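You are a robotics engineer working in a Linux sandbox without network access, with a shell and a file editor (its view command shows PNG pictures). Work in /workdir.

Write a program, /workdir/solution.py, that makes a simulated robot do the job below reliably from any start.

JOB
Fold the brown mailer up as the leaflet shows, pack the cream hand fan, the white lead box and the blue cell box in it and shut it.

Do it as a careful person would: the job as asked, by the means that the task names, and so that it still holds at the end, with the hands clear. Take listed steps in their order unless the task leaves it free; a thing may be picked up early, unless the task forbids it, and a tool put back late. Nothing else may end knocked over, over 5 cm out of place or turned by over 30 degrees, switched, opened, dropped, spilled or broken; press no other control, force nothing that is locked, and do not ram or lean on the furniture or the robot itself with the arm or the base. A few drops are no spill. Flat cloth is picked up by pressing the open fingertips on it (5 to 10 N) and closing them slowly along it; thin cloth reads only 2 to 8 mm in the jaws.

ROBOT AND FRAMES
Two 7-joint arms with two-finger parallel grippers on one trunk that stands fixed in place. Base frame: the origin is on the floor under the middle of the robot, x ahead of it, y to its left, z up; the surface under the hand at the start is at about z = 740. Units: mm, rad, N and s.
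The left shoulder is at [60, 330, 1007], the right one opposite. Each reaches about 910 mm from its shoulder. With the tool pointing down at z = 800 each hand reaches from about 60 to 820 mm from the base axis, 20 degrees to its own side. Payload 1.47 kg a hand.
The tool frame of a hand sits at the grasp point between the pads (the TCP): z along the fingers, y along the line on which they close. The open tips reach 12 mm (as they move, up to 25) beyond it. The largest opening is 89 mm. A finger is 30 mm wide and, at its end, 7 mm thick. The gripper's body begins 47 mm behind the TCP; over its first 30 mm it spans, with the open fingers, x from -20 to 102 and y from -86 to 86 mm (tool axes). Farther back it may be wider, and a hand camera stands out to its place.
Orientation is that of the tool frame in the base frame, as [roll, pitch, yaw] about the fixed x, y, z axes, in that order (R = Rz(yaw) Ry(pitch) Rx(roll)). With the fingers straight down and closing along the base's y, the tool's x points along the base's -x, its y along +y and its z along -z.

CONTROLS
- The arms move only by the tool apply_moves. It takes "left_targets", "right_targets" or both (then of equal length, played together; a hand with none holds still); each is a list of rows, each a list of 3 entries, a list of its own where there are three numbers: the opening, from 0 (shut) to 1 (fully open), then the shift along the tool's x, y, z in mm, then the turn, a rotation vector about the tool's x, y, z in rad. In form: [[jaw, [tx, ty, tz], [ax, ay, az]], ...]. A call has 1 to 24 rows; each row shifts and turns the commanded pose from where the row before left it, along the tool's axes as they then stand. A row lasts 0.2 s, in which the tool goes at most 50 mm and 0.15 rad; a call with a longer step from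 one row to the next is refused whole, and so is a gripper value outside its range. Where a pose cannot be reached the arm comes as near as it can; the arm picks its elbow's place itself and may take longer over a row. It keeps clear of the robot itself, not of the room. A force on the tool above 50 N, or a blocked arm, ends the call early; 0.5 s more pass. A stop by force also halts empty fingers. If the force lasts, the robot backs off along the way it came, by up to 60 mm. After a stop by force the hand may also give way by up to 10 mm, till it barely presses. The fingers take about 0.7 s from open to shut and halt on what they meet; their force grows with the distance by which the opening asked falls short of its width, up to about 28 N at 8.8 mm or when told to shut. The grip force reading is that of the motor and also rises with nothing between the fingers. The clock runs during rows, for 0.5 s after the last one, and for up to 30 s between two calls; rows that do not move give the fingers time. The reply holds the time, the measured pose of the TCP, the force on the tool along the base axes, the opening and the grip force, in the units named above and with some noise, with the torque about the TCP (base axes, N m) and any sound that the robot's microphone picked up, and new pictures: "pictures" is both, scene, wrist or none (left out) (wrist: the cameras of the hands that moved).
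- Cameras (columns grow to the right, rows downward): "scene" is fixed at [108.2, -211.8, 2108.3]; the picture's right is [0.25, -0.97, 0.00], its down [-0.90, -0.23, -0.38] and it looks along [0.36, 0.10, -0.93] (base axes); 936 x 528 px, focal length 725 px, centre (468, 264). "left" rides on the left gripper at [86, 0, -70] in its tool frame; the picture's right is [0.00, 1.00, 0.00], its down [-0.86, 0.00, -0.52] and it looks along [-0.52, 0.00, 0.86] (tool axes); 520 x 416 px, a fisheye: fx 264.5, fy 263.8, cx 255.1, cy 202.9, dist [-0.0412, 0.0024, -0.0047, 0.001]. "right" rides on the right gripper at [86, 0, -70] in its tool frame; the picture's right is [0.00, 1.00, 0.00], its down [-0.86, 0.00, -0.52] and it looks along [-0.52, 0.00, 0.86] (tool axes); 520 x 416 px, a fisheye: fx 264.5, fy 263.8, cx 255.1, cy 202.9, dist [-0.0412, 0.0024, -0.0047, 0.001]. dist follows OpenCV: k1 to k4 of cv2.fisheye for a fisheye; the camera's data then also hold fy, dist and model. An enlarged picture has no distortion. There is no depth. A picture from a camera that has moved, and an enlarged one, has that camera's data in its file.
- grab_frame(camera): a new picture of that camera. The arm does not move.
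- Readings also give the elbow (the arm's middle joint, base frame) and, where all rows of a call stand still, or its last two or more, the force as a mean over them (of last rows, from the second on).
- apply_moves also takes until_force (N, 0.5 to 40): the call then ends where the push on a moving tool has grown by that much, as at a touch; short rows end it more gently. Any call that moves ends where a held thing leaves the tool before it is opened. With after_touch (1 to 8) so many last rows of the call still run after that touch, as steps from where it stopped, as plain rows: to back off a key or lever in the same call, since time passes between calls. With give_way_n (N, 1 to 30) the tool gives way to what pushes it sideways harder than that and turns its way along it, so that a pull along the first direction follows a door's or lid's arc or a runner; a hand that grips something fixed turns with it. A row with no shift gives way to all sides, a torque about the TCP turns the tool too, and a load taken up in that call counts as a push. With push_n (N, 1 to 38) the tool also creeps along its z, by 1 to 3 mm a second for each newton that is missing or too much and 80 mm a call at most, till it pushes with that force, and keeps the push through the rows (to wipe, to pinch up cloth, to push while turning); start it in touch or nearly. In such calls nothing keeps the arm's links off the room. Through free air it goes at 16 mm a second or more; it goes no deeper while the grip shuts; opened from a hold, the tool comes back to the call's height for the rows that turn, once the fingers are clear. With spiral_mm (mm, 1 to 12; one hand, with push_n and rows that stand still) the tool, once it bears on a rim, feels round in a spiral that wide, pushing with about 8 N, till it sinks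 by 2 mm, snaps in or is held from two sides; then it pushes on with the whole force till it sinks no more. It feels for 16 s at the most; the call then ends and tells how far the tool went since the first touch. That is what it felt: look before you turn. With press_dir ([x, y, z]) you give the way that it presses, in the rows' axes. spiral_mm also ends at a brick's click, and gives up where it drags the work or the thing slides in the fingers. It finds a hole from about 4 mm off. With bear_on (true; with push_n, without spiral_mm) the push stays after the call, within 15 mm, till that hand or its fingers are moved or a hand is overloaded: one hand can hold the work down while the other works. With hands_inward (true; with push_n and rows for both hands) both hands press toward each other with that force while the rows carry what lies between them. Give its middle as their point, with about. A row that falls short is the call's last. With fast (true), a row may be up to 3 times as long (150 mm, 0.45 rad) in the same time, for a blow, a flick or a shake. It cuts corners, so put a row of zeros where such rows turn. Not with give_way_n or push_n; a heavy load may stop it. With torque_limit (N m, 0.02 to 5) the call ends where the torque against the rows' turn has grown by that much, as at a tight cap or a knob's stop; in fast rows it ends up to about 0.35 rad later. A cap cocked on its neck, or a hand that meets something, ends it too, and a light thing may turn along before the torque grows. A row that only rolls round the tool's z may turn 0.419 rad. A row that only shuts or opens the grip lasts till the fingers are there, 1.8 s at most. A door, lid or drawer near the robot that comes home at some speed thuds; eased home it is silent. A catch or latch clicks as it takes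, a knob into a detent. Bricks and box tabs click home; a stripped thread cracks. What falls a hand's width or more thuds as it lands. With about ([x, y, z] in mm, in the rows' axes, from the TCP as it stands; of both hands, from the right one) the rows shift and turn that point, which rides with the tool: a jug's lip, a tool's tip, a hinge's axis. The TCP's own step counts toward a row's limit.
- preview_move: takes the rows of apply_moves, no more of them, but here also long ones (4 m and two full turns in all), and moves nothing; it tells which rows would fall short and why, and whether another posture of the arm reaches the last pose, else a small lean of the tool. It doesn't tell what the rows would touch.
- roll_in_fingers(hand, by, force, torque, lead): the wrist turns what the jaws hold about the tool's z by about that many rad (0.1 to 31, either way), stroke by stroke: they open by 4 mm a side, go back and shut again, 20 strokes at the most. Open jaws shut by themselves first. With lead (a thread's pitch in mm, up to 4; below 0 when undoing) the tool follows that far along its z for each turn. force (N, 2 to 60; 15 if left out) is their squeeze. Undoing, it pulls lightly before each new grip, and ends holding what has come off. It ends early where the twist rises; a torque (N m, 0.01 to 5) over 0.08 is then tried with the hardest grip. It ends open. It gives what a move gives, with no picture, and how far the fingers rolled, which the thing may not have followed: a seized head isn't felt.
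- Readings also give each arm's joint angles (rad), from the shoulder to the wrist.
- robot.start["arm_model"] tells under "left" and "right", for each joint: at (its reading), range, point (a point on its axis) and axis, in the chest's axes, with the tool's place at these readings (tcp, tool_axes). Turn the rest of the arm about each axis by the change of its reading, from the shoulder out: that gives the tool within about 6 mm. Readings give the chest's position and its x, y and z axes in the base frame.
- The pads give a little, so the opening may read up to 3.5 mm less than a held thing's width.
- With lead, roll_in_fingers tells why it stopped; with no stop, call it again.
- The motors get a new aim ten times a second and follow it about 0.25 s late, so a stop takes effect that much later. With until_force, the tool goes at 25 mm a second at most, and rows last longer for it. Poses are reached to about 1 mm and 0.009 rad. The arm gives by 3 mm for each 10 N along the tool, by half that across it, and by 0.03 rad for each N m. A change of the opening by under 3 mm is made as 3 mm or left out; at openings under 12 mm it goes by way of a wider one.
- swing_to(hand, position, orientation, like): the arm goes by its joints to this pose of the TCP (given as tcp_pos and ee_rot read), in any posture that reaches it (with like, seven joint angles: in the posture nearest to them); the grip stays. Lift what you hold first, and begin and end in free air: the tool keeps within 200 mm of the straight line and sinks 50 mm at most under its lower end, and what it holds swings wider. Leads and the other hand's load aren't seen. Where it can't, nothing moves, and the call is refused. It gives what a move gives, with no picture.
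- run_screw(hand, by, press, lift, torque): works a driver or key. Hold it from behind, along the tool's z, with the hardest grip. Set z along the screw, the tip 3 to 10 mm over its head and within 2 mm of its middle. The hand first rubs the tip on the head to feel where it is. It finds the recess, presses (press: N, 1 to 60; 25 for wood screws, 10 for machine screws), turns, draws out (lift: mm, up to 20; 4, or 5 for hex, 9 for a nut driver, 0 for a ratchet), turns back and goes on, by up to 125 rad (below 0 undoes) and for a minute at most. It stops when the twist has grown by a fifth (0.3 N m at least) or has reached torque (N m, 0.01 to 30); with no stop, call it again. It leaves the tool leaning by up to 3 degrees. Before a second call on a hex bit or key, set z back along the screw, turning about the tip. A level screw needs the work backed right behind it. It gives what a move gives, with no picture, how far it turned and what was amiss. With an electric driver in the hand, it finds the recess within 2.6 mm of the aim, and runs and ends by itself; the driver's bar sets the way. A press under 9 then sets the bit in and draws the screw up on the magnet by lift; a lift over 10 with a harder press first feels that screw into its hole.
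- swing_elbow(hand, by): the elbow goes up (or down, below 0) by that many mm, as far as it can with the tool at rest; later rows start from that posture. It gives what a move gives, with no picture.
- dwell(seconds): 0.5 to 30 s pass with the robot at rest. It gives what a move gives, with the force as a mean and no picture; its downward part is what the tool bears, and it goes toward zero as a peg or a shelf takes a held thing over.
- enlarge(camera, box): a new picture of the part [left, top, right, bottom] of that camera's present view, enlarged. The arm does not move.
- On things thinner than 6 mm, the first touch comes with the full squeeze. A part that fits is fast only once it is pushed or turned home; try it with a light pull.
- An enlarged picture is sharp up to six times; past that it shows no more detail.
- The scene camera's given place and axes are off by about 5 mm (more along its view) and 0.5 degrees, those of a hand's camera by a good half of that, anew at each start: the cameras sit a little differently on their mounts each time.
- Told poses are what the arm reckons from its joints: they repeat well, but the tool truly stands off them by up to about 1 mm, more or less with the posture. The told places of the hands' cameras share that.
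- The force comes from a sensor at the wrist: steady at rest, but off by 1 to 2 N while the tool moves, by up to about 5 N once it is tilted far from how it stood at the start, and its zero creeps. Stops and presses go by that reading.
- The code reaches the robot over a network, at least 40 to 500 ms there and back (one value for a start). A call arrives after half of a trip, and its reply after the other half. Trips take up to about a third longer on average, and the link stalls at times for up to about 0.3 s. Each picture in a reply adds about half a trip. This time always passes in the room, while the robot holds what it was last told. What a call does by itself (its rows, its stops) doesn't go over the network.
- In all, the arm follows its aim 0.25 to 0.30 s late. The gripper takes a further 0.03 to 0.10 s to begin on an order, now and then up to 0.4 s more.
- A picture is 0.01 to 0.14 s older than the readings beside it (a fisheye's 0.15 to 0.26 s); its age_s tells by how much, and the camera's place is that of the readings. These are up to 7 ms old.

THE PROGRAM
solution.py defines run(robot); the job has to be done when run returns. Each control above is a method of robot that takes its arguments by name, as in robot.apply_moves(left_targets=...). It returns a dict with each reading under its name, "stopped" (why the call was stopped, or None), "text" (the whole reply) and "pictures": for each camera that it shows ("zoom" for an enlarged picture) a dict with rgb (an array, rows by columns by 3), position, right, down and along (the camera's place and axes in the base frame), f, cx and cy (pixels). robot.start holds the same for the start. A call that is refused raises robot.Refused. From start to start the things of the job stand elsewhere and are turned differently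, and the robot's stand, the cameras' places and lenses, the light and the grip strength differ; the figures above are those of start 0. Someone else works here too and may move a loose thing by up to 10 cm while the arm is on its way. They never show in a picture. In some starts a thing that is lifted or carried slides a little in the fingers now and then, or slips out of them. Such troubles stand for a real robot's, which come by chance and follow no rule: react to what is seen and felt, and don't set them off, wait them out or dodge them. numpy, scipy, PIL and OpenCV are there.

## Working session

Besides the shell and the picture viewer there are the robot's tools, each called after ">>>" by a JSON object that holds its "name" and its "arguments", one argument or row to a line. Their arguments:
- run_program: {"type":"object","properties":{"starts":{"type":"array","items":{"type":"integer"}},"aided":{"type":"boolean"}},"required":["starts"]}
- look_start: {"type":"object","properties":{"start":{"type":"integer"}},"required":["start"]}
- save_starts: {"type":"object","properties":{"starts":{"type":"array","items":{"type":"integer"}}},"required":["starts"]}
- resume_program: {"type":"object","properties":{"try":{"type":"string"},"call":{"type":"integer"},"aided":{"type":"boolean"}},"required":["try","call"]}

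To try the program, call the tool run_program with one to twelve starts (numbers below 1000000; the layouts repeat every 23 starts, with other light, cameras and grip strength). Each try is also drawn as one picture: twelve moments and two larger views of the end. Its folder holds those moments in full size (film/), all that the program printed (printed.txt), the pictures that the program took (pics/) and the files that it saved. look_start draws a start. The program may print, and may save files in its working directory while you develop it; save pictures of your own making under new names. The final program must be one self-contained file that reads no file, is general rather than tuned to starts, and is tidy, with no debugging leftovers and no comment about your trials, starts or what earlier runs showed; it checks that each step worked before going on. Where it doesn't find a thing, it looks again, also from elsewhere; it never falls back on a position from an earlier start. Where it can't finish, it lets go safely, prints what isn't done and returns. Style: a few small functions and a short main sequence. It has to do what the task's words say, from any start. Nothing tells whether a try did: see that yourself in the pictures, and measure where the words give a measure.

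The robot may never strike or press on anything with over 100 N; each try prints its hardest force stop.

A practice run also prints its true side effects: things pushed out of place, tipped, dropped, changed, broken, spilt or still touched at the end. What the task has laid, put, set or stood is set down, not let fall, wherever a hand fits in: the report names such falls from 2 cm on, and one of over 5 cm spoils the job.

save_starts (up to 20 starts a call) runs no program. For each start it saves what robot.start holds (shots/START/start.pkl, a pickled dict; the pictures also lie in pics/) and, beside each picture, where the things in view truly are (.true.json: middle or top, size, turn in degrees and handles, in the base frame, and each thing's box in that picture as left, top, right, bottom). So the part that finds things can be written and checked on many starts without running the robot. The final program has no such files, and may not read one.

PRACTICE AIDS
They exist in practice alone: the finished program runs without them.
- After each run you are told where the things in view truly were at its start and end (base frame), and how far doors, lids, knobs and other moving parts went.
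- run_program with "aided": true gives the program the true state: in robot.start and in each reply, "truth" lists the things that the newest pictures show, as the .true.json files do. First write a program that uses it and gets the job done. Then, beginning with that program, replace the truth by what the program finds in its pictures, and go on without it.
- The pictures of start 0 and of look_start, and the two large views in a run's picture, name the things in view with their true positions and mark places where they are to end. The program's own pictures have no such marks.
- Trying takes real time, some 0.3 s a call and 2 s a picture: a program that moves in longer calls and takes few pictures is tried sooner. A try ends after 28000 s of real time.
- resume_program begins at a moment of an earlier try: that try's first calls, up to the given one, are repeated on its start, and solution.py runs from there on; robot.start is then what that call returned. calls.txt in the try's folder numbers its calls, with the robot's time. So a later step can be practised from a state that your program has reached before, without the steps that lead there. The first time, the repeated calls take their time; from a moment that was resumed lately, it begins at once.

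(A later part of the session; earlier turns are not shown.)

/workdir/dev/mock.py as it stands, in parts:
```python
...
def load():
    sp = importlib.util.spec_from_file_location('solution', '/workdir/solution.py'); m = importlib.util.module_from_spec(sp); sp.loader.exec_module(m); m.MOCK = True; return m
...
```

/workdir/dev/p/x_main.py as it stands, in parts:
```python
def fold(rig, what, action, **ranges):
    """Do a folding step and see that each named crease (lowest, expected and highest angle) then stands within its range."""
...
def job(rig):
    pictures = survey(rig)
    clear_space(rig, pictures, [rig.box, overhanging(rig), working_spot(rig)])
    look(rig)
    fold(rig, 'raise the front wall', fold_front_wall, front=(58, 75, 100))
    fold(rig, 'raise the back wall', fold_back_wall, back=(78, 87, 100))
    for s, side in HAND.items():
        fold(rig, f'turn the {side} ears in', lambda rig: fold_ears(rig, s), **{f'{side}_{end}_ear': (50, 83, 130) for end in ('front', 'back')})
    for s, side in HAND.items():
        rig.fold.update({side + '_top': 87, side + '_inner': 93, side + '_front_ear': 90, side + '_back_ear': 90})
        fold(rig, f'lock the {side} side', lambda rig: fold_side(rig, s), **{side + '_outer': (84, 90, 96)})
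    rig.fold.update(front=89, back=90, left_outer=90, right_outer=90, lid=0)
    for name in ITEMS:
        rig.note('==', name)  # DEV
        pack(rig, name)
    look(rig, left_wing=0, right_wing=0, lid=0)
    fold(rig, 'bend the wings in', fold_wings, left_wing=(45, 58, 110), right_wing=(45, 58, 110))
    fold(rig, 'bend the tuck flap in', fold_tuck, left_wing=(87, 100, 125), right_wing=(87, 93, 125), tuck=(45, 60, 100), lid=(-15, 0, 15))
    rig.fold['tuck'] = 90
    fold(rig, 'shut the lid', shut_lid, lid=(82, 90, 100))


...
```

```bash
cd /workdir; cat runs/049_start5/log.txt | cut -c1-230; ls runs/049_start5/pics | tail -12
```

```text
1 t6 survey:457 l[-205  -15  297] F[0 0 0] g89 r[260   0 312] F[0 0 0] g89
2 t11 survey:457 l[-260    0  312] F[0 0 0] g89 r[260   0 312] F[0 0 0] g89
3 t14 view_from:347 l[-191   20  313] F[0 0 0] g89 r[192  20 314] F[0 0 0] g89
4 t15 view_from:348 l[-191   20  313] F[0 0 0] g89 r[191  20 313] F[0 0 0] g89
5 t20 view_from:347 l[-276   41  202] F[ 0 -1  0] g89 r[274  40 202] F[0 0 0] g89
6 t21 view_from:348 l[-276   40  202] F[0 0 0] g89 r[274  40 202] F[0 0 1] g89
7 t24 view_from:347 l[-244  -46  312] F[0 0 0] g89 r[242 -46 311] F[0 0 1] g89
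8 t25 view_from:348 l[-244  -45  311] F[0 0 0] g89 r[242 -46 311] F[0 0 0] g89
calibrate 0.00544 [-0.3 -1.3  2.6 -0.1  0.2 -0.3  0.7 -2.  -1.3 -0.4  0.1 -0.2]
edge score 2.31e+03
sight cream hand fan right [650.9 379.8 186.8] 0.474 1
sight cream hand fan right [645.5 376.5  12.7] 0.0666 1
sight white lead box right [336.2 217.2  98.6] 0.135 0.602
sight white lead box right [336.2 217.2 -81.4] 0.135 0.602
sight white lead box right [ 451.9 -250.7  116.1] 0.0954 0.999
sight white lead box right [ 451.9 -250.7  -63.9] 0.0954 0.999
sight blue cell box right [ 658.2 -345.7   11.8] 0.0314 0.999
sight blue cell box right [ 658.2 -345.7 -168.2] 0.0314 0.999
9 t32 pick:484 r[ 259 -168  124] F[0 0 0] g56
sight white lead box right [718.4 375.5  53.9] 0.102 0.322
sight white lead box right [ 718.4  375.5 -126.1] 0.102 0.322
sight white lead box right [ 451.1 -252.2  116.3] 0.0679 0.982
sight white lead box right [ 451.1 -252.2  -63.7] 0.0679 0.982
10 t34 pick:488 r[ 260 -169   69] F[0 0 0] g56
11 t36 pick:489 r[ 259 -168   14] F[0 0 0] g56
sight white lead box right [ 451.8 -252.1  -63.5] 0.0497 0.998
12 t38 pick:493 r[ 259 -168   11] F[0 0 1] g30
13 t40 park:520 r[ 340 -231   40] F[0 0 0] g30
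   moved white lead box [ 341.4 -231.1   39. ] yaw 185 tilt 0
14 t41 set_down:507 r[ 340 -231   25] F[0 0 0] g30
   moved white lead box [ 340.5 -230.7   24. ] yaw 186 tilt 0
15 t43 set_down:507 r[ 341 -231   11] F[0 0 1] g30 !! stopped in row 6 (right hand): the force on the tool changed by as much as was asked; the commanded pose now lies on the row's line, as far along as the tool got
   moved white lead box [ 341.4 -231.1   10. ] yaw 186 tilt 0
set down 0.139
16 t44 set_down:511 r[ 341 -231   12] F[0 0 0] g38
17 t46 park:523 r[ 341 -231  122] F[0 0 0] g38
18 t47 view_from:346 r[ 370 -252  235] F[0 0 0] g38
19 t50 view_from:347 l[-243  -45  311] F[0 0 0] g89 r[240 -40 300] F[0 0 1] g38
20 t51 view_from:348 l[-242  -45  311] F[0 0 0] g89 r[243 -46 310] F[0 0 0] g89
LOOK [513.9  52.2 -68.6] moved [ 0.1  0.3 -0. ] miss 0.005 seen 0.99 | true d=[ 0.2 -0.  -0.4] t0 
== raise the front wall
21 t54 drag_to_edge:595 r[ 0 59 28] F[0 0 0] g89
22 t55 drag_to_edge:596 r[-1 59  7] F[0 0 0] g89
23 t57 drag_to_edge:596 r[-1 60  3] F[ 0 -2  6] g89
24 t58 drag_to_edge:596 r[-1 60  3] F[0 0 6] g89
25 t60 drag_to_edge:597 r[-12  30   3] F[0 2 5] g89
26 t62 drag_to_edge:598 r[-12  29  39] F[0 0 0] g89
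27 t64 view_from:346 r[ 18   8 248] F[0 0 0] g89
28 t66 view_from:347 l[-243  -46  311] F[ 0 -1  0] g89 r[243 -46 310] F[0 0 0] g89
29 t66 view_from:348 l[-243  -46  311] F[0 0 0] g89 r[244 -46 310] F[0 0 0] g89
LOOK [495.9  50.2 -68.5] moved [ -4.7 -17.6   0.2] miss 0.006 seen 0.99 | true d=[-1.4 -1.5 -0.5] t0 
30 t71 fold_front_wall:615 l[ -98 -165   70] F[0 0 0] g0 r[20 25 34] F[0 0 0] g0
31 t72 fold_front_wall:616 r[20 25  8] F[0 0 0] g0
32 t73 fold_front_wall:616 r[20 26  3] F[ 2 -7 18] g0
33 t75 fold_front_wall:616 r[20 26  3] F[ 0  0 16] g0
34 t76 fold_front_wall:617 l[ -97 -165   11] F[0 0 0] g0
35 t77 fold_front_wall:618 l[ -98 -165  -19] F[0 0 0] g0
36 t80 fold_front_wall:619 l[ -99 -138   22] F[-2 -6 -2] g0
37 t84 fold_front_wall:620 l[-96 -42  27] F[-1 -9  9] g0
38 t86 fold_front_wall:621 l[ -98 -120   99] F[0 0 0] g0
39 t88 fold_front_wall:622 r[20 22 99] F[0 0 1] g0
40 t89 view_from:346 l[-128 -139  239] F[0 0 0] g0 r[ 50   2 237] F[0 0 0] g0
41 t91 view_from:347 l[-240  -40  301] F[ 1 -1  0] g0 r[240 -39 300] F[0 0 0] g0
42 t92 view_from:348 l[-244  -46  311] F[ 0 -1  0] g89 r[243 -44 310] F[0 0 0] g89
LOOK [496.9  52.  -69.9] moved [-1.3  1.6 -1.5] miss 0.009 seen 0.99 f=72 b=1 l=-1 | true d=[ 0.   0.1 -0.1] t0 fw=74 lfe=-7 rfe=-7
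== raise the back wall
43 t96 pinch_front_wall:627 l[-61 -90 108] F[ 0 -1  0] g70
44 t98 pinch_front_wall:628 l[-62 -76  48] F[0 0 0] g70
45 t99 pinch_front_wall:629 l[-59 -76  43] F[ 0 -1  0] g3
46 t101 raise_lid:649 l[-60 -76  43] F[0 0 0] g3 r[239 -39 300] F[0 0 1] g0
47 t104 raise_lid:650 l[-88 -76 112] F[ 1 -1  0] g3 r[239 126 199] F[0 0 0] g0
48 t106 raise_lid:651 r[189 216  76] F[0 0 1] g0
49 t107 raise_lid:652 r[129 215  69] F[-1  0  0] g0
50 t109 raise_lid:653 l[-59 -76  43] F[-1  0  2] g3
51 t110 raise_lid:654 l[-61 -76  47] F[ 0 -1  0] g60
52 t111 raise_lid:656 l[-61 -75 126] F[ 0 -1  0] g60
53 t113 raise_lid:657 l[-25  -5  58] F[ 0 -1  0] g0
54 t114 raise_lid:658 l[-24  -2  16] F[0 1 9] g0
55 t116 raise_lid:658 l[-25  -2  10] F[ 0  2 10] g0
56 t117 raise_lid:658 l[-25  -1   8] F[-1  0 14] g0
57 t121 raise_lid:659 r[ 95  78 156] F[0 1 1] g0
58 t123 raise_lid:660 r[130 212  75] F[0 0 0] g0
59 t124 raise_lid:661 l[-26  -2 111] F[ 0 -1  0] g0
60 t127 fold_back_wall:668 l[-166  -10   30] F[0 0 0] g0
61 t128 fold_back_wall:669 l[-166  -10   14] F[ 0 -1  0] g0
62 t129 fold_back_wall:669 l[-165  -10    9] F[-1 -7 19] g0
63 t131 fold_back_wall:669 l[-165  -11    9] F[ 1 -5 21] g0
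64 t136 fold_back_wall:672 r[-41  76  57] F[0 2 3] g0
65 t138 fold_back_wall:673 r[-39  39  38] F[ 7  8 34] g0
66 t146 fold_back_wall:674 l[-165  -10    9] F[ 0 -5 20] g0 r[-40  32  24] F[ 2  7 11] g0
67 t149 fold_back_wall:675 r[229 117 103] F[0 0 1] g0
68 t151 fold_back_wall:676 l[-195  -12  112] F[ 0 -1  0] g0
69 t152 view_from:346 l[-226  -31  241] F[ 1 -1  0] g0 r[260  98 240] F[0 0 1] g0
70 t154 view_from:347 l[-242  -38  301] F[1 0 0] g0 r[240 -39 300] F[0 0 0] g0
71 t156 view_from:348 l[-245  -44  311] F[ 0 -1  0] g89 r[243 -44 310] F[0 0 1] g89
LOOK [449.8   4.  -89. ] moved [-3.  -0.2  0.9] miss 0.038 seen 0.98 f=66 b=98 l=-2 | true d=[-1.   0.2 -0. ] t0 lbe=-37 lfe=-5 rfe=-6 rlw=9
LOOK [449.4   4.1 -88.7] moved [-3.  -0.6  1.2] miss 0.065 seen 0.97 f=66 b=79 l=-175 | true d=[-0.9  0.6 -0.3] t0 lbe=-37 lfe=-5 rfe=-6 rlw=9
72 t162 view_from:347 l[-194   22  312] F[0 0 0] g89 r[191  22 312] F[0 0 1] g89
73 t162 view_from:348 l[-193   22  312] F[0 0 0] g89 r[191  22 312] F[0 0 1] g89
LOOK [448.3   4.6 -88.4] moved [-3.6 -1.7  1.4] miss 0.060 seen 0.97 f=68 b=87 l=13 | true d=[-0.3  1.7 -0.6] t0 lbe=-37 lfe=-5 rbe=-37 rfe=-6 rlw=9
LOOK [449.    4.5 -88.7] moved [-3.5 -1.   1.2] miss 0.052 seen 0.97 f=66 b=86 l=-169 | true d=[-0.5  1.  -0.3] t0 lbe=-37 lfe=-5 rbe=-37 rfe=-6 rlw=9
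74 t168 view_from:347 l[-245  -44  311] F[ 1 -1  0] g89 r[243 -44 310] F[0 0 0] g89
75 t169 view_from:348 l[-245  -44  311] F[ 1 -1  0] g89 r[243 -43 311] F[0 0 1] g89
LOOK [449.9   4.3 -89. ] moved [-3.2 -0.1  0.9] miss 0.036 seen 0.97 f=66 b=99 l=-3 | true d=[-0.7  0.1 -0. ] t0 lbe=-37 lfe=-5 rfe=-6 rlw=9
LOOK [449.4   4.6 -88.7] moved [-3.6 -0.6  1.2] miss 0.065 seen 0.97 f=66 b=80 l=-177 | true d=[-0.4  0.7 -0.3] t0 lbe=-37 lfe=-5 rfe=-6 rlw=9
093_left.json
093_left.png
093_right.json
093_right.png
095_left.json
095_left.png
095_right.json
095_right.png
098_left.json
098_left.png
098_right.json
098_right.png
```

```bash
cd /workdir; grep -E "LOOK|==|!!|moved|calib|set down" runs/049_start0/log.txt | cut -c1-260; cat dev/v3.py dev/sheet.py
```

```text
calibrate 0.00479 [ 2.1 -1.5  4.6 -0.4 -0.4  0.2  0.3  1.6 -3.2 -0.2 -0.2  0.1]
   moved cream hand fan [-496.4  326.4   51. ] yaw -62.1 tilt 4
   moved cream hand fan [-496.4  326.4   35. ] yaw -62.1 tilt 4
15 t42 set_down:507 l[-512  318    8] F[0 0 0] g36 !! stopped in row 6 (left hand): the force on the tool changed by as much as was asked; the commanded pose now lies on the row's line, as far along as the tool got
   moved cream hand fan [-496.   327.3   21. ] yaw -62.1 tilt 4
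set down -0.442
LOOK [ 495.9 -149.4  -63.9] moved [-0.1 -0.2  0. ] miss 0.005 seen 0.99 | true d=[ 0.1 -1.1 -0.1] t0 
== raise the front wall
LOOK [ 497.3 -148.1  -64.5] moved [-0.6  1.8 -0.6] miss 0.006 seen 0.99 f=72 b=-1 l=1 | true d=[ 0.3 -1.6  0.5] t0 fw=73 lfe=-3 rfe=-3
== raise the back wall
LOOK [452.    2.3 -89.5] moved [-3.6  2.   0.7] miss 0.034 seen 0.98 f=66 b=98 l=-0 | true d=[ 0.3 -1.   0.5] t0 lbe=-39 rfe=-3 rlw=7
LOOK [450.9   2.5 -89.4] moved [-3.8  0.9  0.7] miss 0.060 seen 0.97 f=66 b=81 l=-157 | true d=[0.5 0.1 0.4] t0 lbe=-39 rfe=-3 rlw=7
LOOK [450.3   3.  -89.2] moved [-4.3  0.3  0.9] miss 0.056 seen 0.97 f=69 b=90 l=11 | true d=[1.  0.7 0.2] t0 lbe=-39 rbe=-39 rfe=-3 rlw=7
LOOK [451.3   3.  -89.3] moved [-4.2  1.3  0.8] miss 0.050 seen 0.97 f=66 b=89 l=-169 | true d=[ 0.9 -0.3  0.3] t0 lbe=-39 rbe=-39 rfe=-3 rlw=7
LOOK [452.1   2.2 -89.5] moved [-3.5  2.1  0.7] miss 0.035 seen 0.98 f=66 b=98 l=-0 | true d=[ 0.2 -1.1  0.5] t0 lbe=-39 rfe=-3 rlw=7
LOOK [452.2   2.5 -89.3] moved [-3.8  2.1  0.9] miss 0.058 seen 0.98 f=65 b=83 l=-179 | true d=[ 0.5 -1.2  0.3] t0 lbe=-39 rfe=-3 rlw=7
exec(open('/workdir/dev/vt.py').read())
import os
def pics(run,st):
    d=f'/workdir/runs/{run}_start{st}/pics'; out=[]
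    for f in sorted(glob.glob(d+'/*.png')):
        c=json.load(open(f[:-3]+'json')); c['rgb']=cv2.imread(f)[...,::-1].copy(); out.append((os.path.basename(f)[:-4].split('_')[1],c))
    return out
if __name__=='__main__':
    O=[];M=[]
    for st in (8,1):
        rig=R(); P=pics('048',st); rig.box=search_blank(rig,P[:3]); H=[p for p in P[3:] if p[0]!='scene'][:6]
        print(calibrate(rig,H),place_of(rig.box),rig.error); O+=rig.dbg[0]; M+=rig.dbg[1]
    show(O,M,cols=6,w=320)
import sys, glob, cv2, numpy as np
d, pat, cols, w = sys.argv[1], sys.argv[2], int(sys.argv[3]), int(sys.argv[4])
fs = sorted(glob.glob(f'/workdir/runs/{d}_*/{pat}'))
if len(sys.argv) > 5: a, b = map(int, sys.argv[5].split(':')); fs = fs[a:b]
ims = []
for f in fs:
    im = cv2.imread(f); im = cv2.resize(im, (w, int(w * im.shape[0] / im.shape[1])), interpolation=cv2.INTER_AREA)
    cv2.putText(im, f.split('/')[-1][:-4], (4, 16), 0, 0.55, (0, 255, 255), 1); ims.append(im)
h = max(i.shape[0] for i in ims); rows = (len(ims) + cols - 1) // cols
S = np.zeros((rows * h, cols * w, 3), np.uint8)
for k, im in enumerate(ims): S[k // cols * h:k // cols * h + im.shape[0], k % cols * w:k % cols * w + w] = im
cv2.imwrite('/workdir/dev/sheet.png', S); print(len(ims), S.shape)
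```

```bash
cd /workdir; python3 - <<'E'
import re
p='dev/p/x_main.py'; s=open(p).read()
s=s.replace("""fold(rig, 'raise the back wall', fold_back_wall, back=(78, 87, 100))""","""fold(rig, 'raise the back wall', fold_back_wall, back=(80, 97, 110), left_back_ear=(-80, -38, 30), right_back_ear=(-80, -38, 30))""")
open(p,'w').write(s)
E
dev/mk
```

```text
(no output)
```

>>> {"name": "run_program", "arguments": {
  "starts": [5,0,6,8],
  "aided": true
}}

```text
start 5: the program ran to its end; ended at 80 s after 36 calls; force stops 0; side effects: mailer is still touched; mailer front is still touched; picture: runs/050_start5/film.png
truly, at the start (base frame, mm): brown mailer middle [514.0, 52.0, 741.0], turned -69.0 degrees; cream hand fan middle [646.0, 377.0, 761.0], turned -78.0 degrees; brown mailer inside top [518.0, 54.0, 743.0], turned -69.0 degrees; white lead box middle [451.0, -251.0, 750.0], turned 117.0 degrees; blue cell box middle [658.0, -346.0, 751.0], turned -169.0 degrees; brown mailer left wall top middle [445.0, 229.0, 741.0], turned to 0.0 degrees (shut 90.0, open 0.0); brown mailer left outer wall middle [458.0, 194.0, 741.0], turned to 0.0 degrees (shut 90.0, open 0.0); brown mailer left inner wall middle [432.0, 263.0, 741.0], turned to 0.0 degrees (shut 90.0, open 0.0); brown mailer left front ear middle [358.0, 152.0, 741.0], turned to -0.0 degrees (shut 90.0, open 0.0); brown mailer right front ear middle [467.0, -127.0, 741.0], turned to -0.0 degrees (shut 90.0, open 0.0); brown mailer left back ear middle [561.0, 232.0, 741.0], turned to 0.0 degrees (shut 90.0, open 0.0); brown mailer right wall top middle [583.0, -125.0, 741.0], turned to 0.0 degrees (shut 90.0, open 0.0); brown mailer right inner wall middle [596.0, -159.0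, 741.0], turned to 0.0 degrees (shut 90.0, open 0.0); brown mailer right outer wall middle [569.0, -90.0, 741.0], turned to 0.0 degrees (shut 90.0, open 0.0); brown mailer front wall middle [411.0, 12.0, 741.0], turned to 0.0 degrees (shut 90.0, open 0.0); brown mailer back wall middle [617.0, 92.0, 741.0], turned to -0.0 degrees (shut 90.0, open 0.0)
truly, at the end (base frame, mm): brown mailer middle [495.0, 52.0, 742.0], turned -70.0 degrees; cream hand fan middle [646.0, 377.0, 761.0], turned -78.0 degrees; brown mailer inside top [499.0, 53.0, 743.0], turned -70.0 degrees; white lead box middle [421.0, -350.0, 750.0], turned 116.0 degrees; blue cell box middle [658.0, -346.0, 751.0], turned -169.0 degrees; brown mailer left front ear middle [342.0, 156.0, 750.0], turned to -0.0 degrees (shut 90.0, open 0.0); brown mailer back wall middle [599.0, 90.0, 741.0], turned to 0.0 degrees (shut 90.0, open 0.0); brown mailer front wall middle [392.0, 15.0, 750.0], turned to 14.2 degrees (shut 90.0, open 0.0); brown mailer right outer wall middle [548.0, -91.0, 742.0], turned to 0.0 degrees (shut 90.0, open 0.0); brown mailer right back ear middle [649.0, -51.0, 742.0], turned to 0.0 degrees (shut 90.0, open 0.0); brown mailer right wall top middle [560.0, -126.0, 742.0], turned to -0.0 degrees (shut 90.0, open 0.0); brown mailer left outer wall middle [443.0, 195.0, 742.0], turned to 0.0 degrees (shut 90.0, open 0.0); brown mailer right front ear middle [445.0, -126.0, 750.0], turned to 0.0 degrees (shut 90.0, open 0.0); brown mailer left wall top middle [430.0, 230.0, 742.0], turned to 0.0 degrees (shut 90.0, open 0.0); brown mailer lid middle [701.0, 128.0, 742.0], turned to -0.0 degrees (shut 90.0, open 0.0); brown mailer left back ear middle [546.0, 230.0, 742.0], turned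 to 0.1 degrees (shut 90.0, open 0.0)
truly, parts that move: brown mailer left wall top turns from 90 (shut) to 0 (open) degrees: 0 at the start, 0 to 0 on the way, 0 at the end; brown mailer left outer wall turns from 90 (shut) to 0 (open) degrees: 0 at the start, 0 to 0 on the way, 0 at the end; brown mailer left inner wall turns from 90 (shut) to 0 (open) degrees: 0 at the start, 0 to 0 on the way, 0 at the end; brown mailer left front ear turns from 90 (shut) to 0 (open) degrees: -0 at the start, -0 to -0 on the way, -0 at the end; brown mailer right front ear turns from 90 (shut) to 0 (open) degrees: -0 at the start, -0 to -0 on the way, 0 at the end; brown mailer left back ear turns from 90 (shut) to 0 (open) degrees: 0 at the start, 0 to 0.1 on the way, 0.1 at the end; brown mailer right wall top turns from 90 (shut) to 0 (open) degrees: 0 at the start, 0 to 0 on the way, -0 at the end; brown mailer right inner wall turns from 90 (shut) to 0 (open) degrees: 0 at the start, 0 to 0 on the way, -0 at the end
Not done: an arm falls short of its aim
['== raise the front wall'] 96s real

start 0: the program ran to its end; ended at 358 s after 148 calls; force stops 0; side effects: none; picture: runs/050_start0/film.png
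truly, at the start (base frame, mm): brown mailer middle [495.0, -150.0, 741.0], turned -64.0 degrees; cream hand fan middle [517.0, 300.0, 761.0], turned -126.0 degrees; brown mailer inside top [499.0, -148.0, 743.0], turned -64.0 degrees; white lead box middle [481.0, -487.0, 750.0], turned -179.0 degrees; blue cell box middle [610.0, -476.0, 751.0], turned -173.0 degrees; brown mailer left outer wall middle [428.0, -13.0, 741.0], turned to 0.0 degrees (shut 90.0, open 0.0); brown mailer left wall top middle [412.0, 21.0, 741.0], turned to 0.0 degrees (shut 90.0, open 0.0); brown mailer left back ear middle [528.0, 33.0, 741.0], turned to 0.0 degrees (shut 90.0, open 0.0); brown mailer left inner wall middle [396.0, 54.0, 741.0], turned to 0.0 degrees (shut 90.0, open 0.0); brown mailer left front ear middle [331.0, -63.0, 741.0], turned to -0.0 degrees (shut 90.0, open 0.0); brown mailer back wall middle [595.0, -101.0, 741.0], turned to -0.0 degrees (shut 90.0, open 0.0); brown mailer left lid wing middle [636.0, 67.0, 741.0], turned to 0.0 degrees (shut 90.0, open 0.0); brown mailer right front ear middle [463.0, -332.0, 741.0], turned to -0.0 degrees (shut 90.0, open 0.0); brown mailer front wall middle [396.0, -198.0, 741.0], turned to 0.0 degrees (shut 90.0, open 0.0); brown mailer right inner wall middle [595.0, -353.0, 741.0], turned to 0.0 degrees (shut 90.0, open 0.0); brown mailer lid middle [692.0, -53.0, 741.0], turned to -0.0 degrees (shut 90.0, open 0.0)
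truly, at the end (base frame, mm): brown mailer middle [459.0, 6.0, 741.0], turned -89.0 degrees; cream hand fan middle [462.0, 15.0, 764.0], turned 30.0 degrees; brown mailer inside top [463.0, 6.0, 743.0], turned -89.0 degrees; white lead box middle [481.0, -487.0, 750.0], turned -179.0 degrees; blue cell box middle [610.0, -476.0, 751.0], turned -173.0 degrees; brown mailer left lid wing middle [536.0, 140.0, 887.0], turned to 1.3 degrees (shut 90.0, open 0.0); brown mailer left wall top middle [457.0, 121.0, 810.0], turned to 86.4 degrees (shut 90.0, open 0.0); brown mailer tuck flap middle [540.0, 7.0, 990.0], turned to -0.0 degrees (shut 90.0, open 0.0); brown mailer left front ear middle [415.0, 120.0, 775.0], turned to 89.6 degrees (shut 90.0, open 0.0); brown mailer left outer wall middle [457.0, 124.0, 776.0], turned to 89.6 degrees (shut 90.0, open 0.0); brown mailer left inner wall middle [457.0, 117.0, 776.0], turned to 93.0 degrees (shut 90.0, open 0.0); brown mailer lid middle [538.0, 7.0, 884.0], turned to -0.3 degrees (shut 90.0, open 0.0); brown mailer front wall middle [382.0, 5.0, 775.0], turned to 89.3 degrees (shut 90.0, open 0.0); brown mailer right lid wing middle [535.0, -126.0, 887.0], turned to 9.6 degrees (shut 90.0, open 0.0); brown mailer back wall middle [536.0, 7.0, 776.0], turned to 89.1 degrees (shut 90.0, open 0.0); leaflet middle [1008.0, -58.0, 873.0], turned -90.0 degrees
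truly, parts that move: brown mailer left outer wall turns from 90 (shut) to 0 (open) degrees: 0 at the start, -0.1 to 90.1 on the way, 89.6 at the end; brown mailer left wall top turns from 90 (shut) to 0 (open) degrees: 0 at the start, 0 to 99 on the way, 86.4 at the end; brown mailer left back ear turns from 90 (shut) to 0 (open) degrees: 0 at the start, -74.4 to 157.6 on the way, 89.6 at the end; brown mailer left inner wall turns from 90 (shut) to 0 (open) degrees: 0 at the start, 0 to 108.2 on the way, 93 at the end; brown mailer left front ear turns from 90 (shut) to 0 (open) degrees: -0 at the start, -16.6 to 157.8 on the way, 89.6 at the end; brown mailer back wall turns from 90 (shut) to 0 (open) degrees: -0 at the start, -0 to 161.1 on the way, 89.1 at the end; brown mailer left lid wing turns from 90 (shut) to 0 (open) degrees: 0 at the start, 0 to 1.5 on the way, 1.3 at the end; brown mailer right front ear turns from 90 (shut) to 0 (open) degrees: -0 at the start, -16.6 to 159.1 on the way, 89.6 at the end
Not done: an arm falls short of its aim
['== white lead box'] 452s real

start 6: the program ran to its end; ended at 84 s after 37 calls; force stops 1, the hardest at 50 N; side effects: mailer is still touched; mailer front is still touched; picture: runs/050_start6/film.png
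truly, at the start (base frame, mm): brown mailer middle [530.0, -21.0, 741.0], turned -84.0 degrees; cream hand fan middle [668.0, 297.0, 761.0], turned -102.0 degrees; brown mailer inside top [534.0, -20.0, 743.0], turned -84.0 degrees; white lead box middle [662.0, -371.0, 750.0], turned 111.0 degrees; blue cell box middle [692.0, -220.0, 751.0], turned -122.0 degrees; brown mailer left front ear middle [407.0, 118.0, 741.0], turned to -0.0 degrees (shut 90.0, open 0.0); brown mailer left outer wall middle [515.0, 131.0, 741.0], turned to 0.0 degrees (shut 90.0, open 0.0); brown mailer left wall top middle [511.0, 168.0, 741.0], turned to 0.0 degrees (shut 90.0, open 0.0); brown mailer left inner wall middle [508.0, 205.0, 741.0], turned to 0.0 degrees (shut 90.0, open 0.0); brown mailer front wall middle [420.0, -32.0, 741.0], turned to 0.0 degrees (shut 90.0, open 0.0); brown mailer left back ear middle [624.0, 139.0, 741.0], turned to 0.0 degrees (shut 90.0, open 0.0); brown mailer back wall middle [640.0, -10.0, 741.0], turned to -0.0 degrees (shut 90.0, open 0.0); brown mailer right front ear middle [436.0, -181.0, 741.0], turned to -0.0 degrees (shut 90.0, open 0.0); brown mailer right outer wall middle [545.0, -172.0, 741.0], turned to 0.0 degrees (shut 90.0, open 0.0); brown mailer right wall top middle [549.0, -210.0, 741.0], turned to 0.0 degrees (shut 90.0, open 0.0); brown mailer right inner wall middle [552.0, -246.0, 741.0], turned to 0.0 degrees (shut 90.0, open 0.0)
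truly, at the end (base frame, mm): brown mailer middle [536.0, -20.0, 741.0], turned -86.0 degrees; cream hand fan middle [640.0, 430.0, 761.0], turned -101.0 degrees; brown mailer inside top [540.0, -20.0, 743.0], turned -86.0 degrees; white lead box middle [662.0, -371.0, 750.0], turned 111.0 degrees; blue cell box middle [572.0, -359.0, 751.0], turned -122.0 degrees; brown mailer left front ear middle [472.0, 126.0, 765.0], turned to -0.6 degrees (shut 90.0, open 0.0); brown mailer front wall middle [483.0, -24.0, 766.0], turned to 133.7 degrees (shut 90.0, open 0.0); brown mailer back wall middle [646.0, -12.0, 741.0], turned to 0.0 degrees (shut 90.0, open 0.0); brown mailer left outer wall middle [525.0, 132.0, 742.0], turned to 0.4 degrees (shut 90.0, open 0.0); brown mailer left wall top middle [523.0, 169.0, 742.0], turned to -0.0 degrees (shut 90.0, open 0.0); brown mailer right outer wall middle [547.0, -172.0, 742.0], turned to 0.0 degrees (shut 90.0, open 0.0); brown mailer right front ear middle [492.0, -173.0, 765.0], turned to -0.5 degrees (shut 90.0, open 0.0); brown mailer right back ear middle [655.0, -162.0, 742.0], turned to 0.0 degrees (shut 90.0, open 0.0); brown mailer left inner wall middle [520.0, 206.0, 742.0], turned to -0.0 degrees (shut 90.0, open 0.0); brown mailer right wall top middle [549.0, -210.0, 742.0], turned to -0.0 degrees (shut 90.0, open 0.0); brown mailer left back ear middle [635.0, 137.0, 742.0], turned to 0.0 degrees (shut 90.0, open 0.0)
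truly, parts that move: brown mailer left front ear turns from 90 (shut) to 0 (open) degrees: -0 at the start, -0.6 to -0 on the way, -0.6 at the end; brown mailer left outer wall turns from 90 (shut) to 0 (open) degrees: 0 at the start, 0 to 0.4 on the way, 0.4 at the end; brown mailer left wall top turns from 90 (shut) to 0 (open) degrees: 0 at the start, 0 to 0 on the way, -0 at the end; brown mailer left inner wall turns from 90 (shut) to 0 (open) degrees: 0 at the start, 0 to 0 on the way, -0 at the end; brown mailer front wall turns from 90 (shut) to 0 (open) degrees: 0 at the start, 0 to 133.8 on the way, 133.7 at the end; brown mailer left back ear turns from 90 (shut) to 0 (open) degrees: 0 at the start, 0 to 0 on the way, 0 at the end; brown mailer back wall turns from 90 (shut) to 0 (open) degrees: -0 at the start, -0 to -0 on the way, 0 at the end; brown mailer right front ear turns from 90 (shut) to 0 (open) degrees: -0 at the start, -0.5 to -0 on the way, -0.5 at the end
Not done: stopped in row 15 (right hand): the force on the tool passed its limit at 50 N (the readings are from after the stop); the commanded pose is now the measured one
['== raise the front wall'] 100s real

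start 8: the program ran to its end; ended at 86 s after 37 calls; force stops 1, the hardest at 50 N; side effects: mailer is still touched; mailer front is still touched; picture: runs/050_start8/film.png
truly, at the start (base frame, mm): brown mailer middle [519.0, -93.0, 741.0], turned -119.0 degrees; cream hand fan middle [526.0, 274.0, 761.0], turned -70.0 degrees; brown mailer inside top [523.0, -95.0, 743.0], turned -119.0 degrees; white lead box middle [515.0, -429.0, 750.0], turned -136.0 degrees; blue cell box middle [635.0, -452.0, 751.0], turned -173.0 degrees; brown mailer front wall middle [423.0, -39.0, 741.0], turned to 0.0 degrees (shut 90.0, open 0.0); brown mailer left front ear middle [497.0, 91.0, 741.0], turned to -0.0 degrees (shut 90.0, open 0.0); brown mailer right front ear middle [351.0, -170.0, 741.0], turned to -0.0 degrees (shut 90.0, open 0.0); brown mailer left outer wall middle [594.0, 40.0, 741.0], turned to 0.0 degrees (shut 90.0, open 0.0); brown mailer left wall top middle [612.0, 73.0, 741.0], turned to 0.0 degrees (shut 90.0, open 0.0); brown mailer left inner wall middle [630.0, 105.0, 741.0], turned to 0.0 degrees (shut 90.0, open 0.0); brown mailer right outer wall middle [445.0, -226.0, 741.0], turned to 0.0 degrees (shut 90.0, open 0.0); brown mailer back wall middle [616.0, -147.0, 741.0], turned to -0.0 degrees (shut 90.0, open 0.0); brown mailer right wall top middle [427.0, -259.0, 741.0], turned to 0.0 degrees (shut 90.0, open 0.0)
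truly, at the end (base frame, mm): brown mailer middle [501.0, -93.0, 741.0], turned -117.0 degrees; cream hand fan middle [489.0, 414.0, 761.0], turned -70.0 degrees; brown mailer inside top [504.0, -95.0, 743.0], turned -117.0 degrees; white lead box middle [515.0, -429.0, 750.0], turned -136.0 degrees; blue cell box middle [635.0, -452.0, 751.0], turned -173.0 degrees; brown mailer right front ear middle [384.0, -201.0, 765.0], turned to -0.9 degrees (shut 90.0, open 0.0); brown mailer front wall middle [454.0, -69.0, 766.0], turned to 134.5 degrees (shut 90.0, open 0.0); brown mailer back wall middle [599.0, -144.0, 741.0], turned to 0.0 degrees (shut 90.0, open 0.0); brown mailer right outer wall middle [431.0, -228.0, 742.0], turned to 0.2 degrees (shut 90.0, open 0.0); brown mailer left outer wall middle [571.0, 42.0, 742.0], turned to 0.1 degrees (shut 90.0, open 0.0); brown mailer right wall top middle [413.0, -262.0, 742.0], turned to -0.1 degrees (shut 90.0, open 0.0); brown mailer left front ear middle [522.0, 65.0, 765.0], turned to -0.9 degrees (shut 90.0, open 0.0); brown mailer left back ear middle [667.0, -10.0, 742.0], turned to 0.0 degrees (shut 90.0, open 0.0); brown mailer right inner wall middle [396.0, -294.0, 742.0], turned to -0.0 degrees (shut 90.0, open 0.0); brown mailer left wall top middle [588.0, 76.0, 742.0], turned to -0.0 degrees (shut 90.0, open 0.0); brown mailer right back ear middle [529.0, -276.0, 742.0], turned to 0.2 degrees (shut 90.0, open 0.0)
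truly, parts that move: brown mailer front wall turns from 90 (shut) to 0 (open) degrees: 0 at the start, 0 to 134.8 on the way, 134.5 at the end; brown mailer left front ear turns from 90 (shut) to 0 (open) degrees: -0 at the start, -0.9 to -0 on the way, -0.9 at the end; brown mailer right front ear turns from 90 (shut) to 0 (open) degrees: -0 at the start, -0.9 to -0 on the way, -0.9 at the end; brown mailer left outer wall turns from 90 (shut) to 0 (open) degrees: 0 at the start, 0 to 0.1 on the way, 0.1 at the end; brown mailer left wall top turns from 90 (shut) to 0 (open) degrees: 0 at the start, 0 to 0 on the way, -0 at the end; brown mailer left inner wall turns from 90 (shut) to 0 (open) degrees: 0 at the start, 0 to 0 on the way, -0 at the end; brown mailer right outer wall turns from 90 (shut) to 0 (open) degrees: 0 at the start, 0 to 0.2 on the way, 0.2 at the end; brown mailer back wall turns from 90 (shut) to 0 (open) degrees: -0 at the start, -0 to -0 on the way, 0 at the end
Not done: stopped in row 15 (left hand): the force on the tool passed its limit at 50 N (the readings are from after the stop); the commanded pose is now the measured one
['== raise the front wall'] 107s real
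```

```bash
cd /workdir; cat > dev/lg <<'E'
#!/bin/bash
# lg RUN : the gist of each log of a run
for d in /workdir/runs/$1_*; do echo "### $(basename $d)"; grep -E "${2:-LOOK|==|!!|moved|calib|set down}" $d/log.txt | grep -v "as much as was asked" | cut -c1-${3:-220}; done
E
chmod +x dev/lg; dev/lg 050
```

```text
### 050_start0
calibrate 0.00489 [ 2.7 -2.1  4.2 -0.5 -0.5  0.2  1.1  1.1 -3.1 -0.2 -0.3  0.1]
   moved cream hand fan [-497.4  325.    51. ] yaw -62.1 tilt 4
   moved cream hand fan [-497.   325.9   35. ] yaw -62.1 tilt 4
   moved cream hand fan [-497.   325.9   21. ] yaw -62.1 tilt 4
set down 0.358
LOOK [ 496.1 -149.3  -63.9] moved [-0.3  0.2 -0. ] miss 0.005 seen 0.99 | true d=[ 0.1 -1.3 -0.1] t0 
== raise the front wall
LOOK [ 497.8 -147.9  -64.8] moved [-0.5  2.1 -0.9] miss 0.006 seen 0.99 f=73 b=0 l=-1 | true d=[-0.2 -0.7 -0.2] t0 fw=73 lfe=-4 rfe=-4
== raise the back wall
LOOK [452.3   3.5 -89.5] moved [-4.7  2.3  0.6] miss 0.018 seen 0.98 f=66 b=101 l=-4 lbe=-40 rbe=-41 | true d=[-0.5 -1.3  0.5] t0 lbe=-38 rfe=-4 rlw=7
== turn the right ears in
LOOK [453.    5.  -88.9] moved [-1.5  0.7  0.6] miss 0.018 seen 0.98 f=65 b=89 l=-8 rfe=80 rbe=83 | true d=[-0.  -1.  -0.1] t0 rbe=83 rfe=82 rlw=10
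== turn the left ears in
LOOK [453.3   4.7 -88.9] moved [ 0.3  0.3 -0. ] miss 0.015 seen 0.99 f=69 b=83 l=-9 lfe=77 lbe=83 | true d=[-0.4 -1.3 -0.1] t0 lbe=83 lfe=81 rbe=83 rfe=82 rlw=10
== lock the right side
LOOK [456.2   0.2 -90. ] moved [ 4.5  2.8 -1.1] miss 0.020 seen 0.98 f=91 b=93 l=-7 ro=90 | true d=[0.2 0.8 1. ] t0 lbe=83 lfe=81 rbe=90 rfe=90 riw=92 rlw=10 row=90 rwt=88
== lock the left side
LOOK [459.    5.4 -89.9] moved [-5.2  2.8  0.1] miss 0.021 seen 0.98 f=90 b=94 l=-7 lo=89 | true d=[-0.6  0.   0.9] t0 lfe=90 liw=93 low=90 lwt=86 rfe=90 riw=92 rlw=10 row=90 rwt=87
== cream hand fan
   moved cream hand fan [ -9.6   2.1 109. ] yaw 120 tilt 10
   moved cream hand fan [-9.6  3.1 38. ] yaw 120 tilt 10
   moved cream hand fan [-9.6  2.1 29. ] yaw 120 tilt 10
set down 4.26
   moved cream hand fan [-9.6  3.1 24. ] yaw 120 tilt 4
== white lead box
148 t358 pick:484 r[396 364 204] F[0 0 0] g56 !! right hand out of reach, approached as far as the arm can: row 11 (row 11: the arm is stretched; short by 43.0 mm and 0.087 rad)
### 050_start5
calibrate 0.00578 [-0.4 -1.8  2.7 -0.1  0.3 -0.3  0.8 -1.8 -1.2 -0.3  0.1 -0.2]
   moved white lead box [ 341.3 -233.3   39. ] yaw 185 tilt 0
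   moved white lead box [ 340.7 -232.    24. ] yaw 185 tilt 0
   moved white lead box [ 340.4 -233.    10. ] yaw 185 tilt 0
set down -0.461
LOOK [514.1  51.9 -68.6] moved [ 0.1  0.3 -0. ] miss 0.006 seen 0.99 | true d=[-0.1 -0.1 -0.4] t0 
== raise the front wall
LOOK [493.9  50.8 -69.5] moved [ -6.3 -19.3  -0.8] miss 0.005 seen 0.98 | true d=[-1.1  0.6 -0.5] t0 
36 t80 fold_front_wall:619 l[ -98 -148   -5] F[-1 -4 -4] g0 !! left hand out of reach, approached as far as the arm can: row 6 (row 6: the arm would meet the robot's body; short by 4.0 mm and 0.0 rad)
### 050_start6
calibrate 0.00328 [ 1.5 -1.6  5.5 -0.1  0.2 -0.5  0.   1.5 -2.2 -0.1  0.2 -0.1]
   moved cream hand fan [-437.8  153.3   51. ] yaw -16.7 tilt 4
   moved cream hand fan [-436.8  153.2   35. ] yaw -16.7 tilt 4
   moved cream hand fan [-436.8  153.2   21. ] yaw -16.7 tilt 4
set down -0.942
   moved blue cell box [342.6   7.3  41. ] yaw -37.7 tilt 0
   moved blue cell box [341.6   7.4  25. ] yaw -37.7 tilt 0
   moved blue cell box [341.6   7.4  11. ] yaw -37.7 tilt 0
set down 0.54
LOOK [531.  -20.1 -84.3] moved [ 0.3  0.2 -0. ] miss 0.003 seen 0.98 | true d=[ 0.8 -1.1  0.3] t0 
== raise the front wall
37 t84 fold_front_wall:620 l[-96 -48  34] F[ 0 -1  3] g0 !! stopped in row 15 (right hand): the force on the tool passed its limit at 50 N (the readings are from after the stop); the commanded pose is now the measured on
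### 050_start8
calibrate 0.00451 [ 0.4 -3.3  3.9  0.  -0.3  0.4  4.  -2.3  8.4 -0.3 -0.1 -0. ]
   moved cream hand fan [-426.2 -276.2   51. ] yaw 49.3 tilt 4
   moved cream hand fan [-426.7 -275.4   35. ] yaw 49.3 tilt 4
   moved cream hand fan [-427.6 -275.8   21. ] yaw 49.3 tilt 4
set down -0.042
LOOK [ 520.5  -93.  -119.3] moved [-0.1  0.4  0. ] miss 0.003 seen 0.98 | true d=[ 0.7 -1.3  0.3] t0 
== raise the front wall
LOOK [ 497.2  -90.1 -118.9] moved [  8.9 -21.7   0.4] miss 0.003 seen 0.99 | true d=[ 0.5 -1.1 -0.1] t0 
37 t86 fold_front_wall:620 r[ 95 -47  34] F[-1 -2  4] g0 !! stopped in row 15 (left hand): the force on the tool passed its limit at 50 N (the readings are from after the stop); the commanded pose is now the measured one
```

```bash
cd /workdir; tail -9 runs/050_start6/log.txt | cut -c1-250; tail -8 runs/050_start8/log.txt | cut -c1-250; tail -8 runs/050_start5/log.txt | cut -c1-250; ls runs/050_start6 runs/050_start6/film; python3 - <<'E'
import pickle,zlib
for st in (5,6,8):
    L=pickle.load(open(f'runs/050_start{st}/tape.pkl','rb'))
    for k in (-2,-1):
        r=pickle.loads(zlib.decompress(L[k][1])); print(st,k); print(r['text'][:1100] if k==-1 else [ (x,r[x]) for x in r if 'force' in x or 'joint' in x])
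E
```

```text
== raise the front wall
30 t69 fold_front_wall:615 l[ -97 -165   70] F[0 0 0] g0 r[21 24 33] F[-1  0  0] g0
31 t71 fold_front_wall:616 r[20 24  6] F[0 0 0] g0
32 t73 fold_front_wall:616 r[20 25  3] F[ 0 -6 17] g0
33 t74 fold_front_wall:616 r[20 25  3] F[-1  2 16] g0
34 t76 fold_front_wall:617 l[ -98 -165    9] F[-1  0  0] g0
35 t78 fold_front_wall:618 l[ -98 -166  -21] F[0 0 0] g0
36 t80 fold_front_wall:619 l[ -99 -140   21] F[-2 -6 -1] g0
37 t84 fold_front_wall:620 l[-96 -48  34] F[ 0 -1  3] g0 !! stopped in row 15 (right hand): the force on the tool passed its limit at 50 N (the readings are from after the stop); the commanded pose is now the measured one
30 t71 fold_front_wall:615 l[-21  25  35] F[0 0 0] g0 r[  97 -165   70] F[0 0 0] g0
31 t73 fold_front_wall:616 l[-21  25   9] F[0 0 0] g0
32 t75 fold_front_wall:616 l[-21  27   3] F[-3 -7 17] g0
33 t76 fold_front_wall:616 l[-21  27   3] F[ 1  2 15] g0
34 t78 fold_front_wall:617 r[  97 -165   10] F[0 0 0] g0
35 t80 fold_front_wall:618 r[  98 -165  -21] F[0 0 0] g0
36 t82 fold_front_wall:619 r[  98 -139   21] F[ 0 -4 -3] g0
37 t86 fold_front_wall:620 r[ 95 -47  34] F[-1 -2  4] g0 !! stopped in row 15 (left hand): the force on the tool passed its limit at 50 N (the readings are from after the stop); the commanded pose is now the measured one
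LOOK [493.9  50.8 -69.5] moved [ -6.3 -19.3  -0.8] miss 0.005 seen 0.98 | true d=[-1.1  0.6 -0.5] t0 
30 t71 fold_front_wall:615 l[ -98 -164   69] F[0 0 0] g0 r[20 25 32] F[0 0 1] g0
31 t72 fold_front_wall:616 r[20 25  6] F[0 0 0] g0
32 t74 fold_front_wall:616 r[20 26  3] F[ 3 -6 18] g0
33 t75 fold_front_wall:616 r[20 26  3] F[-1  1 17] g0
34 t76 fold_front_wall:617 l[ -98 -163    9] F[0 0 0] g0
35 t78 fold_front_wall:618 l[ -98 -163  -21] F[0 0 0] g0
36 t80 fold_front_wall:619 l[ -98 -148   -5] F[-1 -4 -4] g0 !! left hand out of reach, approached as far as the arm can: row 6 (row 6: the arm would meet the robot's body; short by 4.0 mm and 0.0 rad)
runs/050_start6:
calls.txt
film
film.png
log.txt
pics
printed.txt
solution.py
tape.pkl

runs/050_start6/film:
00_0s.png
01_6s.png
02_13s.png
03_19s.png
04_29s.png
05_36s.png
06_47s.png
07_54s.png
08_65s.png
09_71s.png
10_84s.png
11_84s.png
5 -2
[('left_contact_force', [-0.3, -0.3, 0.2]), ('left_grasp_force', 23.2), ('left_joint angles', [-0.358, -1.738, 1.778, 2.644, 1.646, 1.276, 0.508]), ('right_contact_force', [0.3, 0.9, 17.2]), ('right_grasp_force', 22.3), ('right_joint angles', [-0.11, 0.838, 0.784, 1.796, -0.386, 0.663, 0.407]), ("left joints allow a turn about the tool's z of", [3.491, -0.175])]
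5 -1
time: 80.2
left_tcp_pos: [312.7, 87.3, 758.1]
left_ee_rot: [-3.14, -0.384, 0.353]
left_contact_force: [-4.4, -0.6, -3.9]
left_wrist_torque: [0.03, 0.06, 0.03]
left_finger_gap: 0.0
left_grasp_force: 22.0
left_joint angles: [-0.382, -2.016, 1.7, 2.644, 1.721, 1.559, 0.464]
left_elbow: [-163.0, 183.9, 875.2]
left hand out of reach, approached as far as the arm can: row 6 (row 6: the arm would meet the robot's body; short by 4.0 mm and 0.0 rad)
right_tcp_pos: [528.2, 33.6, 766.4]
right_ee_rot: [-2.819, -0.014, 0.354]
right_contact_force: [1.0, 1.0, 16.7]
right_still pressing with: 18
right_wrist_torque: [-0.01, 0.08, -0.08]
right_finger_gap: 0.0
right_grasp_force: 22.7
right_joint angles: [-0.11, 0.838, 0.782, 1.796, -0.386, 0.661, 0.41]
right_elbow: [305.1, -320.0, 1174.7]
left joints allow a turn about the tool's z of: [3.491, 0.0]
chest position: [-0.3, -0.1, 1007.2]
chest axes: [[1.0, 0.0, 0.0003], [0.0, 1.0, 0.0], [-0.0003, 0.0, 1.0]]
6 -2
[('left_contact_force', [-6.3, 1.7, -1.0]), ('left_grasp_force', 22.2), ('left_joint angles', [-0.888, -0.607, 1.894, 2.594, 0.878, 0.286, 0.365]), ('right_contact_force', [2.0, 2.1, 18.3]), ('right_grasp_force', 22.5), ('right_joint angles', [-1.785, -1.063, 1.962, 1.822, 1.447, 1.23, -0.482]), ("left joints allow a turn about the tool's z of", [4.712, -2.967])]
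6 -1
time: 83.6
left_tcp_pos: [464.5, 69.7, 796.4]
left_ee_rot: [3.14, -0.382, 0.098]
left_contact_force: [-1.3, -0.2, 3.4]
left_wrist_torque: [-0.04, -0.07, -0.03]
left_finger_gap: 0.0
left_grasp_force: 22.5
left_joint angles: [-1.269, -0.623, 2.018, 2.391, 0.845, 0.319, 0.206]
left_elbow: [49.1, 134.8, 1232.1]
right_tcp_pos: [560.2, -45.5, 767.3]
right_ee_rot: [-2.819, -0.007, 0.101]
right_contact_force: [0.4, 0.7, 1.7]
right_wrist_torque: [-0.06, 0.0, -0.04]
right_finger_gap: 0.0
right_grasp_force: 0.0
right_joint angles: [-1.796, -1.061, 1.962, 1.813, 1.438, 1.243, -0.483]
right_elbow: [167.2, -82.1, 1132.1]
left joints allow a turn about the tool's z of: [4.363, -0.873]
chest position: [-0.2, -0.1, 1007.0]
chest axes: [[1.0, 0.0, 0.0001], [0.0, 1.0, 0.0001], [-0.0001, -0.0001, 1.0]]
stops so far: 1, the hardest at 50 N
stopped in row 15 (right hand): the force on the tool passed its limit at 50 N (the readings are from after the stop); the commanded pose is now the measured one
8 -2
[('left_contact_force', [0.1, -0.9, 17.7]), ('left_grasp_force', 22.6), ('left_joint angles', [0.127, 0.864, 0.618, 1.604, -0.194, 0.75, 0.187]), ('right_contact_force', [-3.9, 1.7, -2.8]), ('right_grasp_force', 22.3), ('right_joint angles', [-0.546, -0.895, 1.693, 2.691, 1.0, 0.616, 0.773]), ("right joints allow a turn about the tool's z of", [0.524, -5.061])]
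8 -1
time: 86.0
left_tcp_pos: [536.6, -77.5, 767.0]
left_ee_rot: [2.82, -0.016, -0.503]
left_contact_force: [-1.2, -0.2, 1.4]
left_wrist_torque: [-0.19, 0.08, 0.05]
left_finger_gap: 0.4
left_grasp_force: 0.2
left_joint angles: [0.131, 0.862, 0.614, 1.599, -0.194, 0.757, 0.187]
left_elbow: [304.2, 268.1, 1165.2]
right_tcp_pos: [401.4, -145.9, 796.3]
right_ee_rot: [-3.14, -0.391, -0.504]
right_contact_force: [-1.0, 1.4, 3.6]
right_wrist_torque: [0.0, -0.07, 0.02]
right_finger_gap: 0.0
right_grasp_force: 21.5
right_joint angles: [-0.883, -0.81, 1.721, 2.62, 0.984, 0.503, 0.527]
right_elbow: [-37.9, -128.9, 1203.1]
right joints allow a turn about the tool's z of: [2.618, -4.887]
chest position: [0.3, -0.0, 1007.1]
chest axes: [[1.0, 0.0001, -0.0002], [-0.0001, 1.0, -0.0001], [0.0002, 0.0001, 1.0]]
stops so far: 1, the hardest at 50 N
stopped in row 15 (left hand): the force on the tool passed its limit at 50 N (the readings are from after the stop); the commanded pose is now the measured one
```

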